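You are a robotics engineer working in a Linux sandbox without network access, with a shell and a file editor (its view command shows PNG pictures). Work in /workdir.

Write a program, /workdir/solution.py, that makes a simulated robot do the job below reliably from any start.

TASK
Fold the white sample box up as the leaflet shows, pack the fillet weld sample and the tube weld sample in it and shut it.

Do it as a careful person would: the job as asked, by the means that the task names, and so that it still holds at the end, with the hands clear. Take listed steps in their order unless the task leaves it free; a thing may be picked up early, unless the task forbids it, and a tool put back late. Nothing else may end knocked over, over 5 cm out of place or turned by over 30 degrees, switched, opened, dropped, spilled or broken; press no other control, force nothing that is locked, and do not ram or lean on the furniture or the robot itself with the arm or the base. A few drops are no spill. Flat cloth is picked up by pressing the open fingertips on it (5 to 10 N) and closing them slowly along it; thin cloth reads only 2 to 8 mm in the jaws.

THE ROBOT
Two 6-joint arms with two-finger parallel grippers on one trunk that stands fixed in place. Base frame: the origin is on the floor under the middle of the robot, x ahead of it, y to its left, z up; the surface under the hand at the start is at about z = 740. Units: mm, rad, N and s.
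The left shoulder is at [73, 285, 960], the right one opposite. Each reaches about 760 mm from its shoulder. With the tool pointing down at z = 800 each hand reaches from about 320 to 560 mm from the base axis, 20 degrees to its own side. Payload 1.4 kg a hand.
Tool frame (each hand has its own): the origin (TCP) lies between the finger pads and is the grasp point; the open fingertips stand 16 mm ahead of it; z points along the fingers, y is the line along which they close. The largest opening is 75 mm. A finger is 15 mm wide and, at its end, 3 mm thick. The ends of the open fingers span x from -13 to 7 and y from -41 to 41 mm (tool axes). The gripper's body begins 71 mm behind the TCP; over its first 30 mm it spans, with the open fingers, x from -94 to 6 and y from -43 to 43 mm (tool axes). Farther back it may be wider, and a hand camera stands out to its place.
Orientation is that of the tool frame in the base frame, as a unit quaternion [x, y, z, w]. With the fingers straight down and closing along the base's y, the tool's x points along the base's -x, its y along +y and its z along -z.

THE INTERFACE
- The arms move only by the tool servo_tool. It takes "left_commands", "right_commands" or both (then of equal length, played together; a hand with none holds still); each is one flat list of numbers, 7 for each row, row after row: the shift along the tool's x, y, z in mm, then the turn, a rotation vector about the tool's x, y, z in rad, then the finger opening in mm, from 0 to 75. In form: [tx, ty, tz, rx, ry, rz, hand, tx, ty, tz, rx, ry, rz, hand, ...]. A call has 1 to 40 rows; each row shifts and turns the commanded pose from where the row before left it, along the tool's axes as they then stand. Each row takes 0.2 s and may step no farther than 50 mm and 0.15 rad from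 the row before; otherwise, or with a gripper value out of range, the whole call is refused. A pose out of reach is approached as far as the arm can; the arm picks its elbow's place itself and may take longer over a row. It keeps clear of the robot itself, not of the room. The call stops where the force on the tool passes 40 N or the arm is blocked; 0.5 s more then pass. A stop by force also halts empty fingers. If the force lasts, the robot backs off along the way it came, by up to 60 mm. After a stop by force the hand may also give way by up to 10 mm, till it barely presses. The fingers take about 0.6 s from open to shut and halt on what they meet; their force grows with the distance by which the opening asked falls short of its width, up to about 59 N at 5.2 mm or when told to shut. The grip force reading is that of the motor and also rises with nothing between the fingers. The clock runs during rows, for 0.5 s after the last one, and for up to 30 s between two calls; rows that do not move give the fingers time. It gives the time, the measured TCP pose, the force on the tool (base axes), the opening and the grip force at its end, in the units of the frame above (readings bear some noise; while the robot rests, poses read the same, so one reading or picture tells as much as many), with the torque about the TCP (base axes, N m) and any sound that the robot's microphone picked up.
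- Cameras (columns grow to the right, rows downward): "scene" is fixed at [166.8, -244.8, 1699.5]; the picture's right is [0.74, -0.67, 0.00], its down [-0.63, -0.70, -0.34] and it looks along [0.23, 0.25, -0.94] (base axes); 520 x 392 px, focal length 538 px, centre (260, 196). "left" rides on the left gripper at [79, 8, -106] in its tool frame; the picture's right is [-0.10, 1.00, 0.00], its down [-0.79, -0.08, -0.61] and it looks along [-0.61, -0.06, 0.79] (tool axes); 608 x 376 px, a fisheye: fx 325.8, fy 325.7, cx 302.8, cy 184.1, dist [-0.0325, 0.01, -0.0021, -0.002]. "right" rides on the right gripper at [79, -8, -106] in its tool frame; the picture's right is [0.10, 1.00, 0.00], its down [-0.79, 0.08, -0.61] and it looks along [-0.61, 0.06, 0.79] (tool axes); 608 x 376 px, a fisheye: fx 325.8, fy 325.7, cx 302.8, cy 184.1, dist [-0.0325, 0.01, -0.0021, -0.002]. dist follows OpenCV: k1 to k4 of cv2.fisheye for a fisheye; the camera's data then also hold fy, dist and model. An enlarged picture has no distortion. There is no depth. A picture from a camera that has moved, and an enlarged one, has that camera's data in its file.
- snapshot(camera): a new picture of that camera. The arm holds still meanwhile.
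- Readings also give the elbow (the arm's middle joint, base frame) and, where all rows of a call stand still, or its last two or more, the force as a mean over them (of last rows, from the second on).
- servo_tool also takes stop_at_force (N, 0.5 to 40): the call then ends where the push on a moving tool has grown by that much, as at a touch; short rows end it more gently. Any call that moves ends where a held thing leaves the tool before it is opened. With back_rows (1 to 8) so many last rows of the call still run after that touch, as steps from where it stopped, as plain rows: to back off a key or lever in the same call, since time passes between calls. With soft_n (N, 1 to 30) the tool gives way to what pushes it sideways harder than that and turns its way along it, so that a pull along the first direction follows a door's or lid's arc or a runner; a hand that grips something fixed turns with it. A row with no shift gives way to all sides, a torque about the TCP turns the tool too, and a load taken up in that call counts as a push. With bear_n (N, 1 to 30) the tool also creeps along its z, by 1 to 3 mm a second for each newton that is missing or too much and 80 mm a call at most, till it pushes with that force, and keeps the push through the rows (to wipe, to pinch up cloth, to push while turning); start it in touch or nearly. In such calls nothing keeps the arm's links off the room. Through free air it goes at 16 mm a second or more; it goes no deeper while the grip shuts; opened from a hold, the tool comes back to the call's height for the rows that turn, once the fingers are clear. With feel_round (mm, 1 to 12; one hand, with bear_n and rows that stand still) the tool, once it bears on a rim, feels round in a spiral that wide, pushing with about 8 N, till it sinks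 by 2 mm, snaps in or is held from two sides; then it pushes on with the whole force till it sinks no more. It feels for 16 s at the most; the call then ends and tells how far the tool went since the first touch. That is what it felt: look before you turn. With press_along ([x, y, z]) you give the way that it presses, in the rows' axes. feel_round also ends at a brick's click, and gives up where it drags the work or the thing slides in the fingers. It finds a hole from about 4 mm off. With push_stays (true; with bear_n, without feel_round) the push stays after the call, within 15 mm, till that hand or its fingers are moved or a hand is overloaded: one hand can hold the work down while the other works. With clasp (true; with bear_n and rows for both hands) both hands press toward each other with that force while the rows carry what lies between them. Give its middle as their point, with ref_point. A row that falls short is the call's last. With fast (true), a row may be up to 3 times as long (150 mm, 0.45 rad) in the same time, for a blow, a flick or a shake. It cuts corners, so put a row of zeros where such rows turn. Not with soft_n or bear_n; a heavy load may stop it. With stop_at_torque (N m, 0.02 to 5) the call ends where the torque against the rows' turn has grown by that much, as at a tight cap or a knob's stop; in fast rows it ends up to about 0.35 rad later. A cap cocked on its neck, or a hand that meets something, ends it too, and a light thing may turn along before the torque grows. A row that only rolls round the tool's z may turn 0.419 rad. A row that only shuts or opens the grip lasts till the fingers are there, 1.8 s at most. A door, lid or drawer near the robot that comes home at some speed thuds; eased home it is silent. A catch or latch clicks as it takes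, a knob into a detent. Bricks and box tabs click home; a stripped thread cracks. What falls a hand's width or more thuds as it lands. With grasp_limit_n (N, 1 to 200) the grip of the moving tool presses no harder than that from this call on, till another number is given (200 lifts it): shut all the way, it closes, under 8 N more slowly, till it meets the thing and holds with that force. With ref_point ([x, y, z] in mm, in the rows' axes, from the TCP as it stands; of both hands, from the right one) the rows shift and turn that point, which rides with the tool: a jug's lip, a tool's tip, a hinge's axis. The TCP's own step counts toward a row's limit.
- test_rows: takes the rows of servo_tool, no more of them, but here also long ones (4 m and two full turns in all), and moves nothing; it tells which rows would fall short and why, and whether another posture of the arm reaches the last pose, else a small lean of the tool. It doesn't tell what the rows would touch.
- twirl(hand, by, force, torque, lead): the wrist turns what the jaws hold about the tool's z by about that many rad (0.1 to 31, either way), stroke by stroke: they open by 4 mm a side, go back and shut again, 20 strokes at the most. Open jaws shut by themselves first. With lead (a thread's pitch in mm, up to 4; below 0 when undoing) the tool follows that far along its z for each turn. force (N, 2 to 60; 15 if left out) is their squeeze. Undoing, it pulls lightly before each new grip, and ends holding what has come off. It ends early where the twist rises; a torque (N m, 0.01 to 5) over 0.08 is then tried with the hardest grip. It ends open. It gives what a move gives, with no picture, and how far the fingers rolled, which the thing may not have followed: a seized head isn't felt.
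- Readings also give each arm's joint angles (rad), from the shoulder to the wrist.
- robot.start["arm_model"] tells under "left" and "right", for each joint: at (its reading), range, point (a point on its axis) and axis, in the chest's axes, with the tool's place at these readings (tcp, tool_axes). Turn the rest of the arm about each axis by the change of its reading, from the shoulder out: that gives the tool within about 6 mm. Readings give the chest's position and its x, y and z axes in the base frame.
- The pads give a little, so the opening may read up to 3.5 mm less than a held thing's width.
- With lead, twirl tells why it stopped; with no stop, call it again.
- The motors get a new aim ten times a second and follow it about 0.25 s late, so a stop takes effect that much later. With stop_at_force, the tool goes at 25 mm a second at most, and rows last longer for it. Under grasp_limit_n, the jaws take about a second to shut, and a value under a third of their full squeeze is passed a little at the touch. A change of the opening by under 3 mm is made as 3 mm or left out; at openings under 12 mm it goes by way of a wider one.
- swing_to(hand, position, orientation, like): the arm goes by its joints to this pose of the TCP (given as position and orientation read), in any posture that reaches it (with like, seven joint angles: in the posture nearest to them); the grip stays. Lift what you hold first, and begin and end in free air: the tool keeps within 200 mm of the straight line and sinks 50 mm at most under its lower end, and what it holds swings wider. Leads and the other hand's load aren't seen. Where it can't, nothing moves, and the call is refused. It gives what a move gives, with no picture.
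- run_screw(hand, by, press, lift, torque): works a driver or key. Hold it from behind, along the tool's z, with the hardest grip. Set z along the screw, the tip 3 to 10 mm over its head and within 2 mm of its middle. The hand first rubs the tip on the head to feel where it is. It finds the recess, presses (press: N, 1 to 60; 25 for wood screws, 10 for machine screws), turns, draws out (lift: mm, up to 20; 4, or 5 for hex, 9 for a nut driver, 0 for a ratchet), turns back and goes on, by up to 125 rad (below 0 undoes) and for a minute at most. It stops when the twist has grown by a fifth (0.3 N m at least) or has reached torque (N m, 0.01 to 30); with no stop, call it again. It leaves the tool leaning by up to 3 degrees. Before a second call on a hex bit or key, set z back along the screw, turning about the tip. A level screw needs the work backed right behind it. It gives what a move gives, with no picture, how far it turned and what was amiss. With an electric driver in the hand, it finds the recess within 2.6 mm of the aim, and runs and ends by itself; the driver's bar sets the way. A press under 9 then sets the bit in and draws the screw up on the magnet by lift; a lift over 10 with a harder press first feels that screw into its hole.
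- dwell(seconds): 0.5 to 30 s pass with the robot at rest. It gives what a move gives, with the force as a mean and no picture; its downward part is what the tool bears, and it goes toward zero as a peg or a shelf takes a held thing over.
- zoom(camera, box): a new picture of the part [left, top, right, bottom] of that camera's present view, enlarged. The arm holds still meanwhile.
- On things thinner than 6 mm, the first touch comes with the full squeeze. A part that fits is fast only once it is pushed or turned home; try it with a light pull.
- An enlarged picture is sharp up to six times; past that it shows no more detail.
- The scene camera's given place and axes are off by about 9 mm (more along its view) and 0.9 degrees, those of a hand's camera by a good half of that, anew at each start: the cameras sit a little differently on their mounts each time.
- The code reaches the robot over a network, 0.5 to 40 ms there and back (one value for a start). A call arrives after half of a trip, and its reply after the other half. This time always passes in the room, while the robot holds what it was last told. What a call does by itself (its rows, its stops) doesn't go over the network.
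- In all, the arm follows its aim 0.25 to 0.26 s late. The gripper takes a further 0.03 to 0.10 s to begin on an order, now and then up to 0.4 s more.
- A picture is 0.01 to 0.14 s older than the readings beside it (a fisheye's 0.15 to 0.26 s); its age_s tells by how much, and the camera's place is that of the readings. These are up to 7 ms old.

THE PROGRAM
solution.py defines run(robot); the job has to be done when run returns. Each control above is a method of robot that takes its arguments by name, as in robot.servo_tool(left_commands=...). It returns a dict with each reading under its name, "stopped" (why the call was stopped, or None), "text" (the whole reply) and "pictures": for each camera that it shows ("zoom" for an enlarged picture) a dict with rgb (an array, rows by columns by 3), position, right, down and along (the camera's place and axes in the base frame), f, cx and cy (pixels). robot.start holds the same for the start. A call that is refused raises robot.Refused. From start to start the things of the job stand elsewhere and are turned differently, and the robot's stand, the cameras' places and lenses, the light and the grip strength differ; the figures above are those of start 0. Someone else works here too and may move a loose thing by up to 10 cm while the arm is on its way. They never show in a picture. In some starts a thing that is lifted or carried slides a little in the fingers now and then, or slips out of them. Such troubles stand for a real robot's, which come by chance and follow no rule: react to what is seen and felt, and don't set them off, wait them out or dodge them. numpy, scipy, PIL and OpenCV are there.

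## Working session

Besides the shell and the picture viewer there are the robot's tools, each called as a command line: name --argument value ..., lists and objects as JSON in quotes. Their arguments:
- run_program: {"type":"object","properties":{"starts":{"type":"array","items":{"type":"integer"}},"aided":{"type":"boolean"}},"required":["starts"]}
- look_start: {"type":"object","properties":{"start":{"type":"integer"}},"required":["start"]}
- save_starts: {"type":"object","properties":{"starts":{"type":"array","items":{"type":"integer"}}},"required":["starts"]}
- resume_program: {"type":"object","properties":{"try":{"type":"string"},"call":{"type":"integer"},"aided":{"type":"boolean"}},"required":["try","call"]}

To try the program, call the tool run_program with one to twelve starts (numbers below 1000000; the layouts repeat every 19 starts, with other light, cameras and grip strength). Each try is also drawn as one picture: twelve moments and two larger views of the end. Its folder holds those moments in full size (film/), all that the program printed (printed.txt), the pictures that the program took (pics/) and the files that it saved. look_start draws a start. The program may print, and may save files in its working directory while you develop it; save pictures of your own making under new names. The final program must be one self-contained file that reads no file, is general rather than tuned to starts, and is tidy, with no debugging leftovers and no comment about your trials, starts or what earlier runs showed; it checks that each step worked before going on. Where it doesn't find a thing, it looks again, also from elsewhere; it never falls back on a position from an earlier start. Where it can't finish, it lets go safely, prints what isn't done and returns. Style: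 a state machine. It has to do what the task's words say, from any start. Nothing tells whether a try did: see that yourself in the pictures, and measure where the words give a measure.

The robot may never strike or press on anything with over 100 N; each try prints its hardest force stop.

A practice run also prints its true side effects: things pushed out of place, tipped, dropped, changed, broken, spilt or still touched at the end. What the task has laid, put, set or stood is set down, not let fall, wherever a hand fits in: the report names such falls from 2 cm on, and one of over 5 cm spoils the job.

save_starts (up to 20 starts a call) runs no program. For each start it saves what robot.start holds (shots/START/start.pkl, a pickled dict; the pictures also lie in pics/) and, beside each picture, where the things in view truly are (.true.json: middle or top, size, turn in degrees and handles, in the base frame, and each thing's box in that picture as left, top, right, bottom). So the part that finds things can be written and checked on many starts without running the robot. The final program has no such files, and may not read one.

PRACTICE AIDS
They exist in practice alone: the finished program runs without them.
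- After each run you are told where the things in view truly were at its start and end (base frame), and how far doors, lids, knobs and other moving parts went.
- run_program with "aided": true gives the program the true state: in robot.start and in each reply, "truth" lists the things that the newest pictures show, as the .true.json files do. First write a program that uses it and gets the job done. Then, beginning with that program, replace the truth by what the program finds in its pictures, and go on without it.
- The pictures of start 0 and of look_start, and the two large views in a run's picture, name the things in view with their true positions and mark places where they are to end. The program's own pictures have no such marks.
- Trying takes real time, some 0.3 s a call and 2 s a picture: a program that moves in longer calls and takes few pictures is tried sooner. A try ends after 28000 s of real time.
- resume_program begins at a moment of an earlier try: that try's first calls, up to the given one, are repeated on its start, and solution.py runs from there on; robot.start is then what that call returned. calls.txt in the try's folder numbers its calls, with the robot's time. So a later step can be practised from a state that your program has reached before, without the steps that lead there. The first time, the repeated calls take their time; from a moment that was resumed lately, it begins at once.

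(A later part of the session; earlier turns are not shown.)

```bash
cd /workdir && wc -l src/*.py && cat src/a_base.py src/b_rig.py src/c_model.py
```

```text
   127 src/a_base.py
   183 src/b_rig.py
    88 src/c_model.py
   236 src/d_fit.py
   175 src/dev.py
    95 src/e_table.py
   351 src/e_world.py
   121 src/f_plan.py
   428 src/g_crew.py
   268 src/h_strokes.py
    71 src/i_pack.py
    61 src/j_steps.py
    84 src/k_task.py
  2288 total
import copy
import itertools
import math
import numpy as np
import cv2
from scipy import ndimage
from scipy.spatial.transform import Rotation

LENGTHWISE, CROSSWISE, UP = np.eye(3)


def unit(v):
    v = np.asarray(v, float)
    return v / np.linalg.norm(v)


def dot(a, b):
    return np.sum(a * b, -1)


def cross(a, b):
    a, b = np.asarray(a, float), np.asarray(b, float)
    return a[..., [1, 2, 0]] * b[..., [2, 0, 1]] - a[..., [2, 0, 1]] * b[..., [1, 2, 0]]


def level(azimuth):
    return np.stack([np.cos(azimuth), np.sin(azimuth), 0.0 * azimuth], -1)


def tipped(out, angle):
    """Straight up, tipped toward out by an angle."""
    angle = np.asarray(angle)[..., None]
    return out * np.sin(angle) + UP * np.cos(angle)


def rot(vec):
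    return cv2.Rodrigues(np.asarray(vec, float))[0]


def about(axis, degrees):
    return rot(np.asarray(axis, float) * math.radians(degrees))


def rotvec(R):
    return Rotation.from_matrix(R).as_rotvec()


def pose(R=None, p=(0, 0, 0)):
    T = np.eye(4)
    if R is not None:
        T[:3, :3] = R
    T[:3, 3] = p
    return T


def inv(T):
    return pose(T[:3, :3].T, -T[:3, :3].T @ T[:3, 3])


def apply(T, P):
    return np.asarray(P, float) @ T[:3, :3].T + T[:3, 3]


def aim(along, closing):
    """Tool orientation with the fingers along one direction, closing along the other."""
    z = unit(along)
    y = unit(np.asarray(closing, float) - z * np.dot(closing, z))
    return np.column_stack([cross(y, z), y, z])


def blend(A, B, s):
    turn = rotvec(A[:3, :3].T @ B[:3, :3])
    return pose(A[:3, :3] @ rot(s * turn), A[:3, 3] + s * (B[:3, 3] - A[:3, 3]))


def wrap(a):
    return (a + math.pi) % (2 * math.pi) - math.pi


SIDE = {'left': 1.0, 'right': -1.0}
JOINT_LOW = np.array([-2.583, -1.536, 0.035, -1.536, 0.035, -2.059])
JOINT_HIGH = np.array([3.019, 2.059, 3.054, 1.536, 3.107, 2.059])
ROOT = np.array([60.0, 300.0, 960.0])
SHOULDER, UPPER_ARM, FOREARM, FOREARM_BEND, WRIST, HAND, CRANK = 20.0, 264.0, 252.25, 0.2402, 74.0, 166.35, 44.1


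def joints_for(hand, T):
    """The six joint angles for tool poses, and how many mm of stretch the arm has left."""
    s, x, z = SIDE[hand], T[..., :3, 0], T[..., :3, 2]
    knuckle = T[..., :3, 3] - HAND * z - CRANK * x - ROOT * [1, s, 1]
    azimuth = np.arctan2(knuckle[..., 1], knuckle[..., 0])
    out, across = level(azimuth), level(azimuth + math.pi / 2)
    pitch = np.arctan2(dot(z, out), z[..., 2]) % (2 * math.pi)
    r = dot(knuckle, out) - SHOULDER - WRIST * np.sin(pitch)
    h = knuckle[..., 2] - WRIST * np.cos(pitch)
    d = np.hypot(r, h)
    bend = np.arccos(np.clip((d * d - UPPER_ARM ** 2 - FOREARM ** 2) / (2 * UPPER_ARM * FOREARM), -1, 1))
    shoulder = np.arctan2(r, h) - np.arctan2(FOREARM * np.sin(bend), UPPER_ARM + FOREARM * np.cos(bend))
    elbow = bend + FOREARM_BEND
    ahead = tipped(out, pitch + math.pi / 2)
    roll = np.arctan2(dot(x, cross(z, ahead)), dot(x, ahead))
    yaw = math.pi / 2 + s * np.arcsin(np.clip(dot(z, across), -1, 1))
    return np.stack([-s * azimuth, shoulder, elbow, pitch - shoulder - elbow, yaw, -s * roll], -1), UPPER_ARM + FOREARM - d


def arm_at(hand, q):
    """For joint angles: the tool's pose, points on the six joint axes, and their directions."""
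    s = SIDE[hand]
    out, across = level(-s * q[..., 0]), level(math.pi / 2 - s * q[..., 0])
    root = ROOT * [1, s, 1] + 0 * out
    shoulder = root + SHOULDER * out
    elbow = shoulder + UPPER_ARM * tipped(out, q[..., 1])
    wrist = elbow + FOREARM * tipped(out, q[..., 1] + q[..., 2] - FOREARM_BEND)
    pitch = q[..., 1:4].sum(-1)
    link, ahead = tipped(out, pitch), tipped(out, pitch + math.pi / 2)
    knuckle = wrist + WRIST * link
    z = link * np.sin(q[..., 4:5]) - s * across * np.cos(q[..., 4:5])
    x = ahead * np.cos(q[..., 5:]) - s * cross(z, ahead) * np.sin(q[..., 5:])
    T = np.zeros(q.shape[:-1] + (4, 4))
    T[..., :3, :] = np.stack([x, cross(z, x), z, knuckle + HAND * z + CRANK * x], -1)
    T[..., 3, 3] = 1
    return (T, np.stack([root, shoulder, elbow, wrist, knuckle, knuckle], -2),
            np.stack([-s * UP + 0 * out, across, across, across, -s * ahead, -s * z], -2))


def joint_axes(hand, T):
    return arm_at(hand, joints_for(hand, T)[0])[1:]


HANDS = ('left', 'right')
# How far each joint comes to rest behind its command, going down and going up.
LAG_LOW = np.radians([-0.22, -0.75, -0.75, -0.15, -0.25, -0.45])
LAG_HIGH = np.radians([0.22, 0.75, 0.30, 0.45, 0.25, 0.45])
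LAG_GAIN = 4.0
STIFFNESS = np.array([80.0, 80.0, 80.0, 10.0, 10.0, 10.0]) * 1000  # N mm / rad
MOST_OFFSET = 108.0  # A command much farther than this from the hand counts as blocked.
TIP = np.array([-1.5, 0.0, 16.5])
NO_PUSH = np.zeros(3)


class Trouble(Exception):
    """A step cannot be done as planned."""


class Way:
    """A stop on a hand's way: tool pose, finger opening, the force to put on the world, mm a row to get there,
    and the point of the tool that pushes."""

    def __init__(self, T, opening=None, push=NO_PUSH, pace=30.0, point=TIP):
        self.T, self.opening, self.push, self.pace, self.point = T, opening, np.asarray(push, float), pace, point


def turned_about(point, vec):
    R = rot(vec)
    return pose(R, point - R @ point)


def tip_jacobian(hand, q, point=TIP):
    T, points, axes = arm_at(hand, q)
    tip = dot(T[..., :3, :3], point[..., None, :]) + T[..., :3, 3]
    return cross(axes, tip[..., None, :] - points)


def loaded(hand, q, push, point=TIP):
    """The joint command that makes a point of the tool push with a force while the joints stand at q."""
    return q + dot(tip_jacobian(hand, q, point), push[..., None, :]) / STIFFNESS


def spare_turn(q):
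    """How far the joints are from their ends, in half degrees, which weigh like mm of clearance."""
    return 2 * np.degrees(np.minimum(q - JOINT_LOW, JOINT_HIGH - q)).min(-1)


def spare_reach(hand, T):
    q, stretch = joints_for(hand, T)
    return np.minimum(2 * stretch, spare_turn(q))


class Rig:
    """The two arms, driven by absolute poses in terms of their readings, with the joints' friction led."""

    def __init__(self, robot):
        self.robot = robot
        self.at, self.force, self.torque, self.width, self.squeeze, self.joints = {}, {}, {}, {}, {}, {}
        self.read(robot.start)
        self.goal = {h: self.at[h].copy() for h in HANDS}
        self.cmd = {h: self.at[h].copy() for h in HANDS}
        self.lead = {h: np.zeros(6) for h in HANDS}
        self.trim = {h: np.zeros(6) for h in HANDS}
        self.push = {h: NO_PUSH for h in HANDS}
        self.opening = {h: float(self.width[h]) for h in HANDS}
        self.clicks = 0

    def read(self, reply):
        self.reply = reply
        for h in HANDS:
            if h + '_position' in reply:
                self.at[h] = pose(Rotation.from_quat(reply[h + '_orientation']).as_matrix(), reply[h + '_position'])
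                self.force[h] = np.array(reply[h + '_force'], float)
                self.torque[h] = np.array(reply[h + '_torque'], float)
                self.width[h] = reply[h + '_width']
                self.squeeze[h] = reply[h + '_gripper_force']
                self.joints[h] = np.delete(reply[h + '_joint angles'], 2)

    def row(self, hand, way):
        q = joints_for(hand, way.T)[0]
        change = wrap(q - joints_for(hand, self.goal[hand])[0])
        self.lead[hand] = np.clip(self.lead[hand] + LAG_GAIN * change, LAG_LOW, LAG_HIGH)
        self.trim[hand] = self.trim[hand] * math.exp(-np.abs(change).max() / 0.5)
        bent = loaded(hand, q, way.push, way.point) - q
        bent *= MOST_OFFSET / max(MOST_OFFSET, np.linalg.norm(arm_at(hand, q + bent)[0][:3, 3] - way.T[:3, 3]))
        step = inv(self.cmd[hand]) @ arm_at(hand, q + bent + self.lead[hand] + self.trim[hand])[0]
        shift, turn = step[:3, 3], rotvec(step[:3, :3])
        shift = shift * min(1.0, 49.5 / max(np.linalg.norm(shift), 1e-9))
        turn = turn * min(1.0, 0.149 / max(np.linalg.norm(turn), 1e-9))
        self.cmd[hand] = self.cmd[hand] @ pose(rot(turn), shift)
        self.goal[hand], self.opening[hand], self.push[hand] = way.T.copy(), way.opening, way.push
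        return [float(v) for v in (*shift, *turn, min(75.0, max(0.0, way.opening)))]

    def play(self, tracks, rest=1, **options):
        """Plays rows given as {hand: [Way, ...]}; returns why it stopped, or None."""
        for h, track in tracks.items():
            if min(spare_reach(h, way.T) for way in track) < 2:
                raise Trouble(f'the {h} hand cannot reach')
        count = max(len(t) for t in tracks.values()) + rest
        for first in range(0, count, 40):
            span = range(first, min(first + 40, count))
            commands = {h + '_commands': [v for i in span for v in self.row(h, track[min(i, len(track) - 1)])]
                        for h, track in tracks.items()}
            self.read(self.robot.servo_tool(**commands, **options))
            self.clicks += sum(line.count('click') for line in self.reply['text'].splitlines() if 'heard' in line)
            short = [h for h in tracks if f'{h} hand out of reach' in self.reply['text']]
            for h in HANDS if self.reply['stopped'] else short:
                self.lose_track(h)
            if self.reply['stopped'] or short:
                return self.reply['stopped'] or 'out of reach'
        return None

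    def could_play(self, tracks):
        """Asks the robot whether these rows are clear of its own body and within its reach; nothing moves."""
        trial, commands = copy.copy(self), {}
        vars(trial).update({name: dict(value) for name, value in vars(self).items() if isinstance(value, dict)})
        for h, track in tracks.items():
            last, rows, stride = self.cmd[h], [], math.ceil(len(track) / 40)
            for left, way in zip(range(len(track) - 1, -1, -1), track):
                opening = trial.row(h, way)[-1]
                if left % stride == 0:
                    step, last = inv(last) @ trial.cmd[h], trial.cmd[h]
                    rows += [float(v) for v in (*step[:3, 3], *rotvec(step[:3, :3]), opening)]
            commands[h + '_commands'] = rows
        try:
            return 'would fall short' not in self.robot.test_rows(**commands)['text']
        except self.robot.Refused:
            return False

    def lose_track(self, hand):
        """The robot has put its own command in place of ours: start again from the readings."""
        self.goal[hand], self.push[hand], self.trim[hand] = self.at[hand].copy(), NO_PUSH, np.zeros(6)
        self.cmd[hand] = arm_at(hand, joints_for(hand, self.at[hand])[0] + self.lead[hand])[0]

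    def track(self, hand, ways):
        """Rows from the last goal through these stops."""
        rows = []
        last = Way(self.goal[hand], self.opening[hand], self.push[hand])
        for way in ways:
            opening = last.opening if way.opening is None else way.opening
            shift = np.linalg.norm(way.T[:3, 3] - last.T[:3, 3]) + abs(opening - last.opening) / 2
            angle = np.linalg.norm(rotvec(last.T[:3, :3].T @ way.T[:3, :3]))
            n = math.ceil(max(1, shift / way.pace, angle / 0.12, np.linalg.norm(way.push - last.push) / 2.5))
            rows += [Way(blend(last.T, way.T, s), last.opening + s * (opening - last.opening), last.push + s * (way.push - last.push),
                         point=way.point) for s in np.arange(1, n + 1) / n]
            last = rows[-1]
        return rows

    def move(self, hand, *ways, rest=1, **options):
        return self.play({hand: self.track(hand, ways)}, rest, **options)

    def felt(self, hand):
        """The force that the fingertips put on the world, from how far the joints are held off their command."""
        q = joints_for(hand, self.at[hand])[0]
        off = wrap(joints_for(hand, self.cmd[hand])[0] - q) - self.lead[hand]
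        doubt = (LAG_HIGH - LAG_LOW) / 2
        return np.linalg.lstsq(tip_jacobian(hand, q) / (STIFFNESS * doubt)[:, None], off / doubt, rcond=None)[0]

    def miss(self, hand):
        return self.goal[hand][:3, 3] - self.at[hand][:3, 3]

    def settle(self, hand, within=1.0, tries=3):
        """In free air, takes out what friction has left between the goal and the readings."""
        for _ in range(tries):
            goal, miss = self.goal[hand], np.linalg.norm(self.miss(hand))
            if miss > 6 or np.linalg.norm(rotvec(goal[:3, :3].T @ self.at[hand][:3, :3])) > 0.03:
                self.lose_track(hand)
                self.move(hand, Way(goal))
                continue
            if miss < within:
                break
            error = wrap(joints_for(hand, self.goal[hand])[0] - joints_for(hand, self.at[hand])[0])
            lead = np.clip(self.lead[hand] + LAG_GAIN * error, LAG_LOW, LAG_HIGH)
            self.trim[hand] = self.trim[hand] + 0.8 * error * (np.abs(lead - self.lead[hand]) < np.abs(error))
            self.lead[hand] = lead
            self.move(hand, Way(self.goal[hand]))

    def snap(self, camera):
        self.reply = self.robot.snapshot(camera=camera)
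        return self.reply['pictures'][camera]

    def zoom(self, camera, box):
        self.reply = self.robot.zoom(camera=camera, box=[int(v) for v in box])
        return self.reply['pictures']['zoom']


TABLE = 740.0
CARD = 3.0


def mirrored(points):
    return [(-x, y) for x, y in points]


def flipped(points):
    return [(x, -y) for x, y in points]


def whole(half):
    return half + mirrored(half)[::-1]


SIDE_SHAPE = [(76.5, -78.2), (135.0, -78.2), (135.0, 78.2), (76.5, 78.2)]
EAR_SHAPE = [(79.7, 78.2), (132.7, 78.2), (132.7, 118.0), (122.5, 137.4), (79.7, 137.4)]
WING_SHAPE = [(72.0, 145.2), (82.0, 147.2), (92.0, 153.7), (102.0, 165.0), (112.0, 180.0), (122.3, 200.0), (122.3, 266.0), (72.0, 285.5)]
# name: (parent, a point of the crease, its axis, the outline on the flat blank)
PANELS = {
    'base': (None, None, None, whole([(76.5, -81.5), (76.5, 81.5)])),
    'side+': ('base', (76.5, 0), (0, -1), SIDE_SHAPE),
    'side-': ('base', (-76.5, 0), (0, 1), mirrored(SIDE_SHAPE)),
    'back ear+': ('side+', (0, 78.2), (1, 0), EAR_SHAPE),
    'back ear-': ('side-', (0, 78.2), (1, 0), mirrored(EAR_SHAPE)),
    'front ear+': ('side+', (0, -78.2), (-1, 0), flipped(EAR_SHAPE)),
    'front ear-': ('side-', (0, -78.2), (-1, 0), flipped(mirrored(EAR_SHAPE))),
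    'front': ('base', (0, -81.5), (-1, 0), whole([(78.0, -139.8), (78.0, -81.5)])),
    'top': ('front', (0, -139.8), (-1, 0), whole([(74.0, -146.5), (74.0, -139.8)])),
    'inner': ('top', (0, -146.5), (-1, 0), whole([(71.0, -202.0), (74.0, -146.5)])),
    'back': ('base', (0, 81.5), (1, 0), whole([(76.5, 81.5), (76.5, 139.8)])),
    'lid': ('back', (0, 139.8), (1, 0), whole([(72.0, 139.8), (72.0, 293.0)])),
    'wing+': ('lid', (72.0, 0), (0, -1), WING_SHAPE),
    'wing-': ('lid', (-72.0, 0), (0, 1), mirrored(WING_SHAPE)),
    'flap': ('lid', (0, 293.0), (1, 0), whole([(67.0, 293.0), (55.5, 341.5)])),
}


def panel_poses(angles):
    """Where each panel of the flat blank (mid-plane at z = 0) lies in the box frame, for crease angles in degrees."""
    poses = {}
    for name, (parent, point, axis, _) in PANELS.items():
        if parent is None:
            poses[name] = pose(p=(0, 0, CARD / 2))
        else:
            R = rot(np.array([*axis, 0.0]) * math.radians(angles.get(name, 0.0)))
            p = np.array([*point, 0.0])
            poses[name] = poses[parent] @ pose(R, p - R @ p)
    return poses


class Camera:
    """A picture with its lens."""

    def __init__(self, picture):
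        self.rgb = np.asarray(picture['rgb'])
        axes = np.column_stack([picture['right'], picture['down'], picture['along']])
        u, _, vt = np.linalg.svd(axes)
        self.T = pose(u @ vt, picture['position'])
        self.f = np.array([picture['f'], picture.get('fy', picture['f'])], float)
        self.centre = np.array([picture['cx'], picture['cy']], float) - 0.5
        self.dist = np.asarray(picture['dist'], float) if picture.get('model') == 'fisheye' else None
        self.size = np.array(self.rgb.shape[1::-1])

    def pixels(self, P):
        """Pixels of points given in the camera's frame."""
        if self.dist is None:
            return self.centre + self.f * P[..., :2] / np.maximum(P[..., 2:], 1e-3)
        r = np.maximum(np.hypot(P[..., 0], P[..., 1]), 1e-9)
        t = np.minimum(np.arctan2(r, P[..., 2]), 1.4)
        k, s = self.dist, t * t
        return self.centre + self.f * P[..., :2] * (t * (1 + s * (k[0] + s * (k[1] + s * (k[2] + s * k[3])))) / r)[..., None]

    def rays(self, uv):
        """Unit rays, in the camera's frame, through pixels."""
        m = (np.asarray(uv, float) - self.centre) / self.f
        if self.dist is None:
            d = np.concatenate([m, np.ones_like(m[..., :1])], -1)
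            return d / np.linalg.norm(d, axis=-1, keepdims=True)
        r = np.maximum(np.linalg.norm(m, axis=-1), 1e-9)
        t, k = r.copy(), self.dist
        for _ in range(8):
            s = t * t
            t = r / (1 + s * (k[0] + s * (k[1] + s * (k[2] + s * k[3]))))
        return np.concatenate([m * (np.sin(t) / r)[..., None], np.cos(t)[..., None]], -1)
```

```bash
cd /workdir && cat src/d_fit.py src/e_table.py
```

```text
NAMES = list(PANELS)
CREASES = NAMES[1:]
SLOTS = [[(s * 24.0, -77.0), (s * 24.0, -72.4), (s * 60.8, -72.4), (s * 60.8, -77.0)] for s in (1, -1)]
TABS = [(-59.0, -26.0), (26.0, 59.0)]
PLATFORM = np.array([[-100.0, -450.0, 823.0], [164.0, 450.0, 865.0]])
WOOD_TONE = -0.56
CUBE = np.array(list(itertools.product((-1.0, 1.0), repeat=3)))


def anticlockwise(points):
    p = np.array(points, float)
    area = np.sum(p[:, 0] * np.roll(p[:, 1], -1) - p[:, 1] * np.roll(p[:, 0], -1))
    return p if area > 0 else p[::-1]


def half_planes(outline):
    side = np.roll(outline, -1, 0) - outline
    normal = np.column_stack([-side[:, 1], side[:, 0]]) / np.linalg.norm(side, axis=1)[:, None]
    return normal.T, np.sum(outline * normal, 1)


OUTLINES = [anticlockwise(PANELS[n][3]) for n in NAMES]
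BOUNDS = [half_planes(outline) for outline in OUTLINES]


def depth_inside(bounds, xy):
    """How far points lie inside a convex outline (below zero: outside)."""
    return (xy @ bounds[0] - bounds[1]).min(-1)


def edge_samples(spacing=3.5):
    """Points along the panels' outlines and the slots: panel, place, outward normal, whether the card is cut there, and loop."""
    loops = list(enumerate(OUTLINES)) + [(0, anticlockwise(s)[::-1]) for s in SLOTS]
    samples = []
    for number, (k, loop) in enumerate(loops):
        for a, b in zip(loop, np.roll(loop, -1, 0)):
            length = np.linalg.norm(b - a)
            count = max(1, int(length / spacing))
            out = np.array([b[1] - a[1], a[0] - b[0]]) / length
            for p in a + np.outer((np.arange(count) + 0.5) / count, b - a):
                cut = not any(depth_inside(bounds, p + 0.6 * out) > 0 for j, bounds in enumerate(BOUNDS) if j != k)
                tab = NAMES[k] == 'inner' and out[1] < -0.9 and any(lo < p[0] < hi for lo, hi in TABS)
                samples.append((k, p + 2.5 * tab * out, out, cut, number))
    return map(np.array, zip(*samples))


EDGE_PANEL, EDGE_PLACE, EDGE_NORMAL, EDGE_CUT, EDGE_LOOP = edge_samples()


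def moved_by(crease, name):
    while name is not None and name != crease:
        name = PANELS[name][0]
    return name == crease


MOVED = np.array([[moved_by(c, n) for n in NAMES] for c in CREASES])


def hidden_by_panels(eye, points, own, poses):
    hidden = np.zeros(len(points), bool)
    for k, T in enumerate(poses):
        e, p = (eye - T[:3, 3]) @ T[:3, :3], (points - T[:3, 3]) @ T[:3, :3]
        crossing = (e[2] * p[:, 2] < 0) & (np.abs(p[:, 2]) > 0.3) & (own != k)
        if crossing.any():
            s = e[2] / (e[2] - p[crossing, 2])
            hidden[crossing] |= depth_inside(BOUNDS[k], e[:2] + s[:, None] * (p[crossing, :2] - e[:2])) > -1.5
    return hidden


def gripper_hulls(opening):
    """Convex pieces that cover the fingers and the body, in the tool frame."""
    pieces = []
    for s in (1, -1):
        rings = [(16, -13, 7, 3.5), (-8, -24, 7, 9), (-62, -75, 7, 33)]
        corners = [[(x, s * (opening / 2 + y), z) for x in (lo, hi) for y in (0, thick)] for z, lo, hi, thick in rings]
        pieces += [corners[0] + corners[1], corners[1] + corners[2]]
    reach = max(45, opening / 2 + 36)
    pieces.append([(x, y, z) for x in (-94, 7) for y in (-reach, reach) for z in (-64, -100)])
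    return [np.array(p, float) for p in pieces]


def arm_hulls(hand, tool, opening):
    """Convex pieces that cover a whole arm, in the base frame."""
    lens = np.array([85.0, 8.0 * SIDE[hand], -112.0])
    pieces = gripper_hulls(opening) + [CUBE * (40, 40, 50) + (-CRANK, 0, -140), CUBE * 18 + lens,
                                       np.vstack([CUBE * 7 + lens, CUBE * 7 + (-10, 0, -125)])]
    points = joint_axes(hand, tool)[0]
    links = [np.vstack([points[i] + CUBE * r, points[i + 1] + CUBE * r]) for i, r in ((0, 50), (1, 42), (2, 38), (3, 45))]
    return [apply(tool, p) for p in pieces] + links


def trunk_hulls():
    """The platform, in short pieces that stay convex in a fisheye."""
    half = (PLATFORM[1] - PLATFORM[0]) / [2, 12, 2]
    return [CUBE * half + PLATFORM.mean(0) + (0, half[1] * k, 0) for k in range(-5, 6, 2)]


def hull_mask(cam, hulls, margin=0):
    """Pixels covered by convex pieces given in the camera's frame."""
    mask = np.zeros(cam.size[::-1], np.uint8)
    for P in hulls:
        i, j = np.triu_indices(len(P), 1)
        dense = np.concatenate([P[i] + s * (P[j] - P[i]) for s in (0, 0.25, 0.5, 0.75, 1)])
        dense = dense[dense[:, 2] > 5]
        if len(dense) > 2:
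            uv = np.clip(cam.pixels(dense), -4000, 4000)
            cv2.fillConvexPoly(mask, cv2.convexHull(np.round(uv).astype(np.int32)), 1)
    return cv2.dilate(mask, np.ones((2 * margin + 1,) * 2, np.uint8)) > 0


def sample(image, uv):
    uv = np.asarray(uv, np.float32)
    flat = uv.reshape(-1, 2)
    grid = np.concatenate([flat, np.zeros((256 - len(flat) % 256, 2), np.float32)]).reshape(-1, 256, 2)
    out = cv2.remap(image, grid[..., 0], grid[..., 1], cv2.INTER_LINEAR, borderMode=cv2.BORDER_REPLICATE)
    return out.reshape(-1, *image.shape[2:])[:len(flat)].reshape(uv.shape[:-1] + image.shape[2:])


class View:
    """A picture made ready for fitting; read is the tool's pose by the readings, for a hand's camera.

    Pale is how much bluer than the table's wood a pixel is: card is, in shadow too, and its cut edges are not."""

    def __init__(self, name, cam, read=None):
        self.name, self.cam, self.read = name, cam, read
        red, green, blue = np.log(cv2.GaussianBlur(cam.rgb.astype(np.float32), (0, 0), 1.0) + 6).transpose(2, 0, 1)
        brownish = np.abs(green - red - 0.38 * (blue - red)) < 0.08
        woody = brownish & (red > math.log(45)) & (np.abs(blue - red - WOOD_TONE) < 0.2)
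        tone, bright = (np.median(image[woody]) for image in (blue - red, red)) if woody.sum() > 500 else (WOOD_TONE, math.log(120))
        self.pale, self.light = blue - red - np.float32(tone), red - np.float32(bright)
        self.wood = brownish & (np.abs(self.pale + 0.05) < 0.2)
        self.usable = None


def box_pose(x):
    return pose(rot([0, 0, x[2]]), [x[0], x[1], TABLE])


class Edges:
    """The box's edges that should show in a view from C: those before the table, and cut faces before other card."""

    def __init__(self, view, C, state):
        self.view, self.eye, self.box = view, C[:3, 3], box_pose(state)
        self.poses = self.box @ np.array(list(panel_poses(dict(zip(CREASES, state[3:]))).values()))
        face = np.sign(dot(self.eye - self.poses[:, :3, 3], self.poses[:, :3, 2]))[EDGE_PANEL]
        M = self.poses[EDGE_PANEL]
        P = dot(M[:, :3, :3], np.column_stack([EDGE_PLACE, CARD / 2 * face])[:, None]) + M[:, :3, 3]
        Q = (P - self.eye) @ C[:3, :3]
        uv = view.cam.pixels(Q)
        self.card = np.zeros_like(view.usable)
        for k in range(len(NAMES)):
            if Q[EDGE_LOOP == k, 2].max() > 10:
                cv2.fillPoly(self.card, [np.clip(uv[EDGE_LOOP == k] * 4, -16000, 16000).astype(np.int32)], 1.0, shift=2)
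        index = np.flatnonzero((Q[:, 2] > 10) & (sample(view.usable, uv) > 0.99) & (EDGE_CUT | (face < 0)))
        Q, uv, M = Q[index], uv[index], M[index]
        D = np.stack([view.cam.pixels(Q + 0.1 * C[k, :3]) - uv for k in range(3)], -1) / 0.1
        out = dot(M[:, :3, :2], EDGE_NORMAL[index, None])
        along = dot(D, cross(M[:, :3, 2], out)[:, None])
        length = np.linalg.norm(along, axis=1)
        normal = np.column_stack([along[:, 1], -along[:, 0]]) / np.maximum(length, 1e-9)[:, None]
        normal *= np.sign(dot(normal, dot(D, out[:, None])))[:, None]
        slope = np.einsum('ni,nij->nj', normal, D)
        cut_width = np.maximum(-CARD * face[index] * dot(slope, M[:, :3, 2]), 0) * EDGE_CUT[index]
        beyond = uv + cut_width[:, None] * normal
        backed = sample(self.card, beyond + 3 * normal) > 0.5
        weight = np.minimum(1.0, length) * np.where(backed, np.clip(cut_width / 1.5 - 0.5, 0, 1), sample(self.card, uv - 3 * normal))
        uv[backed] = beyond[backed]
        keep = np.flatnonzero(weight > 0.1)
        keep = keep[~hidden_by_panels(self.eye, P[index[keep]], EDGE_PANEL[index[keep]], self.poses)]
        self.panel, self.points = EDGE_PANEL[index[keep]], P[index[keep]]
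        self.uv, self.normal, self.slope, self.weight = uv[keep], normal[keep], slope[keep], weight[keep]
        self.sign, self.shaded = np.where(backed[keep], -1.0, 1.0), M[keep, 2, 2] * face[index[keep]] < 0.5

    def by_camera(self):
        """How the edges shift across themselves in the picture with a twist of the camera."""
        return -np.column_stack([self.slope, cross(self.points - self.eye, self.slope)])

    def by_box(self):
        """How they shift with the box's place and its creases."""
        columns = [self.slope[:, 0], self.slope[:, 1], cross(self.points - self.box[:3, 3], self.slope)[:, 2]]
        for moved, name, T in zip(MOVED, CREASES, self.poses[1:]):
            point, axis = PANELS[name][1:3]
            lever = cross(T[:3, :2] @ axis, self.points - apply(T, [*point, 0.0]))
            columns.append(dot(lever, self.slope) * moved[self.panel] * math.pi / 180)
        return np.column_stack(columns)

    def nearest(self, reach):
        """For each edge, how far off a step of its kind is found, and how surely."""
        line = self.uv[:, None] + np.arange(-reach - 2.5, reach + 3)[:, None] * self.normal[:, None]
        pale, light, usable = (sample(image, line) for image in (self.view.pale, self.view.light, self.view.usable))
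        drop = self.sign[:, None] * (pale[:, :-3] - pale[:, 3:]) + 0.25 * self.shaded[:, None] * np.maximum(light[:, 3:] - light[:, :-3], 0)
        drop *= usable[:, :-3] * usable[:, 3:] > 0.99
        offsets, mid = np.arange(-reach, reach + 1), drop[:, 1:-1]
        peak = (mid >= drop[:, :-2]) & (mid > drop[:, 2:])
        merit = peak * np.clip(mid / 0.1 - 0.5, 0, 1.5) * np.exp(-0.5 * (offsets / (0.7 * reach)) ** 2)
        best, n = merit.argmax(1), np.arange(len(merit))
        a, b, c = drop[n, best], drop[n, best + 1], drop[n, best + 2]
        found = merit[n, best] > 0
        return offsets[best] + 0.5 * (a - c) / np.minimum(a - 2 * b + c, -1e-6) * found, np.clip(b / 0.08 - 0.6, 0, 1) * found

    def hits(self, within):
        shift, strength = self.nearest(math.ceil(2 * within))
        return self.weight * strength * np.exp(-0.5 * (shift / within) ** 2)


def best_places(view, C, evidence, faces, near, reach, turns, cell, band, blots=()):
    """For each turn, where on the table round near a thing's faces best cover the evidence, with a band free of it round them.

    Blots are parts that count neither way. Gives (score, x, y, turn), the best first."""
    eye, places = C[:3, 3], []

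    def shadow(points, turn):
        P = apply(box_pose((*near, turn)), points)
        return (eye[:2] + (P[:, :2] - eye[:2]) * (eye[2] - TABLE) / np.maximum(eye[2] - P[:, 2:], 40) - near) / cell

    def filled(pieces, turn):
        mask = np.zeros((2 * radius + 1,) * 2, np.float32)
        for points in pieces:
            cv2.fillConvexPoly(mask, cv2.convexHull(((shadow(points, turn) + radius) * 16).astype(np.int32)), 1.0, shift=4)
        return mask

    radius = int(min(max(np.abs(shadow(np.vstack(faces), turn)).max() for turn in turns), 420 / cell) + band / cell + 1)
    steps = np.arange(-radius - int(reach / cell), radius + int(reach / cell) + 1) * cell
    Q = apply(inv(C), np.stack([*np.meshgrid(near[0] + steps, near[1] + steps), np.full((len(steps),) * 2, TABLE)], -1))
    ground = sample((evidence * view.usable).astype(np.float32), view.cam.pixels(Q)) * (Q[..., 2] > 10)
    for turn in turns:
        shape = filled(faces, turn)
        counted = 1 - filled(blots, turn)
        shape, ring = shape * counted, (cv2.dilate(shape, np.ones((2 * round(band / cell) + 1,) * 2)) - shape) * counted
        template = (shape / shape.sum() - ring / ring.sum()) / 2
        scores = cv2.GaussianBlur(cv2.matchTemplate(ground, template, cv2.TM_CCORR), (0, 0), 1.5)
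        _, score, _, at = cv2.minMaxLoc(scores)
        places.append((score, *(near + steps[np.array(at) + radius]), turn))
    return sorted(places, reverse=True)


CELL = 10.0
VOXELS = np.stack(np.meshgrid(np.arange(150, 861, CELL), np.arange(-640, 641, CELL), TABLE + np.arange(0, 301, 25), indexing='ij'), -1)


def on_table(x, y, degrees, height=0.0):
    return pose(about(UP, degrees), (x, y, height))


class Kind:
    """A kind of weld sample: its size, the height of the face that shows, how thick it is where it is gripped, and how far over the table."""

    def __init__(self, name, size, face, thickness, clearance, blots=()):
        self.name, self.size, self.thickness, self.clearance, self.blots = name, np.array(size, float), thickness, clearance, blots
        self.faces = [CUBE * self.size * [0.5, 0.5, 0] + face * UP]


KINDS = [Kind('tube weld sample', (90, 20, 20), 20.0, 20.0, 4.0),
         Kind('fillet weld sample', (80, 40, 18), 3.0, 3.0, 6.0, [CUBE * (40, 3, 7.5) + 10.5 * UP])]


class Sample:
    """A weld sample that was seen, with its pose in the base frame."""

    def __init__(self, kind, T):
        self.kind, self.T = kind, T

    def points(self):
        return apply(self.T, np.array([(x, y, 1.0) for x in np.linspace(-0.5, 0.5, 7) for y in (-0.5, 0, 0.5)]) * self.kind.size)

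    def distance(self, other):
        return np.linalg.norm(self.T[:2, 3] - other.T[:2, 3])


def steel_evidence(view, card):
    """Above zero where a picture is as blue as the samples' upper faces, which are bluer than card."""
    on_card = (cv2.dilate(card, np.ones((7, 7))) > 0) & (view.usable > 0)
    card_tone = np.percentile(view.pale[on_card], 65) if on_card.any() else 0.0
    return np.clip((view.pale - np.where(on_card, max(card_tone, 0.4) + 0.1, 0.24)) / 0.08, -1, 1)


def spot_samples(view, C, card, steel):
    """The samples that show in a view."""
    found = []
    _, _, stats, centres = cv2.connectedComponentsWithStats((steel * view.usable > 0).astype(np.uint8))
    for area, centre in zip(stats[1:, 4], centres[1:]):
        ray = C[:3, :3] @ view.cam.rays(centre)
        distance = (TABLE + 10 - C[2, 3]) / min(ray[2], -0.01)
        if ray[2] > -0.45 or not 450 < area * distance ** 2 / view.cam.f.prod() / -ray[2] < 5000:
            continue
        for kind in KINDS:
            best = (0, *(C[:2, 3] + distance * ray[:2]), 0.0)
            for reach, turns, cell in ((26, np.arange(0, 180, 12), 2.0), (6, np.arange(-9, 10, 1.5), 1.0)):
                best = best_places(view, C, steel, kind.faces, np.array(best[1:3]), reach, best[3] + np.radians(turns), cell, 7, kind.blots)[0]
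            found.append((best[0], Sample(kind, pose(p=CARD * sample(card, centre) * UP) @ box_pose(best[1:]))))
    samples = []
    for score, new in sorted(found, key=lambda entry: -entry[0]):
        if score > 0.6 and all(new.distance(old) > 32 for old in samples):
            samples.append(new)
    return samples


class Table:
    """The table's top and what stands on it: room through which a camera has seen wood is free."""

    def __init__(self):
        self.free = np.zeros(VOXELS.shape[:3], bool)
        self.top = np.zeros(VOXELS.shape[:2], np.uint8)
        self.blocked = self.free.copy()
        self.obstacles = np.zeros((0, 3))

    def carve(self, view, C, known, samples):
        """Takes in a view, in which known marks the box."""
        Q = apply(inv(C), VOXELS)
        clear = (view.wood | (cv2.dilate(known, np.ones((9, 9))) > 0)) * view.usable
        self.free |= (Q[..., 2] > 40) & (sample(cv2.erode(clear, np.ones((3, 3))), view.cam.pixels(Q)) > 0.99)
        for thing in samples:
            self.free[np.linalg.norm(VOXELS[..., :2] - thing.T[:2, 3], axis=-1) < 62] = True
        ground = cv2.morphologyEx(self.free[..., 0].astype(np.uint8), cv2.MORPH_OPEN, np.ones((3, 3)))
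        if ground.any():
            cv2.fillConvexPoly(self.top, cv2.convexHull(cv2.findNonZero(ground)), 1)
        footing = cv2.morphologyEx(cv2.erode(self.top, np.ones((5, 5))) * ~self.free[..., 0], cv2.MORPH_OPEN, np.ones((3, 3)))
        self.blocked = np.logical_and.accumulate(~self.free, -1) & (footing[..., None] > 0)
        skin = self.blocked & ~ndimage.binary_erosion(self.blocked, np.ones((5, 5, 1)))
        self.obstacles = VOXELS[::2, ::2][skin[::2, ::2]] + 12 * UP

    def room(self, points, things):
        """How far points are from anything that stands on the table or from these things, and how far inside its edges."""
        def cells(P):
            return tuple(np.moveaxis(np.clip(np.round((P[..., :2] - VOXELS[0, 0, 0, :2]) / CELL).astype(int), 0, np.array(self.top.shape) - 1), -1, 0))

        taken = self.blocked[..., 0].copy()
        taken[cells(things)] = True
        return (CELL * ndimage.distance_transform_edt(mask)[cells(points)] for mask in (~taken, self.top))
```

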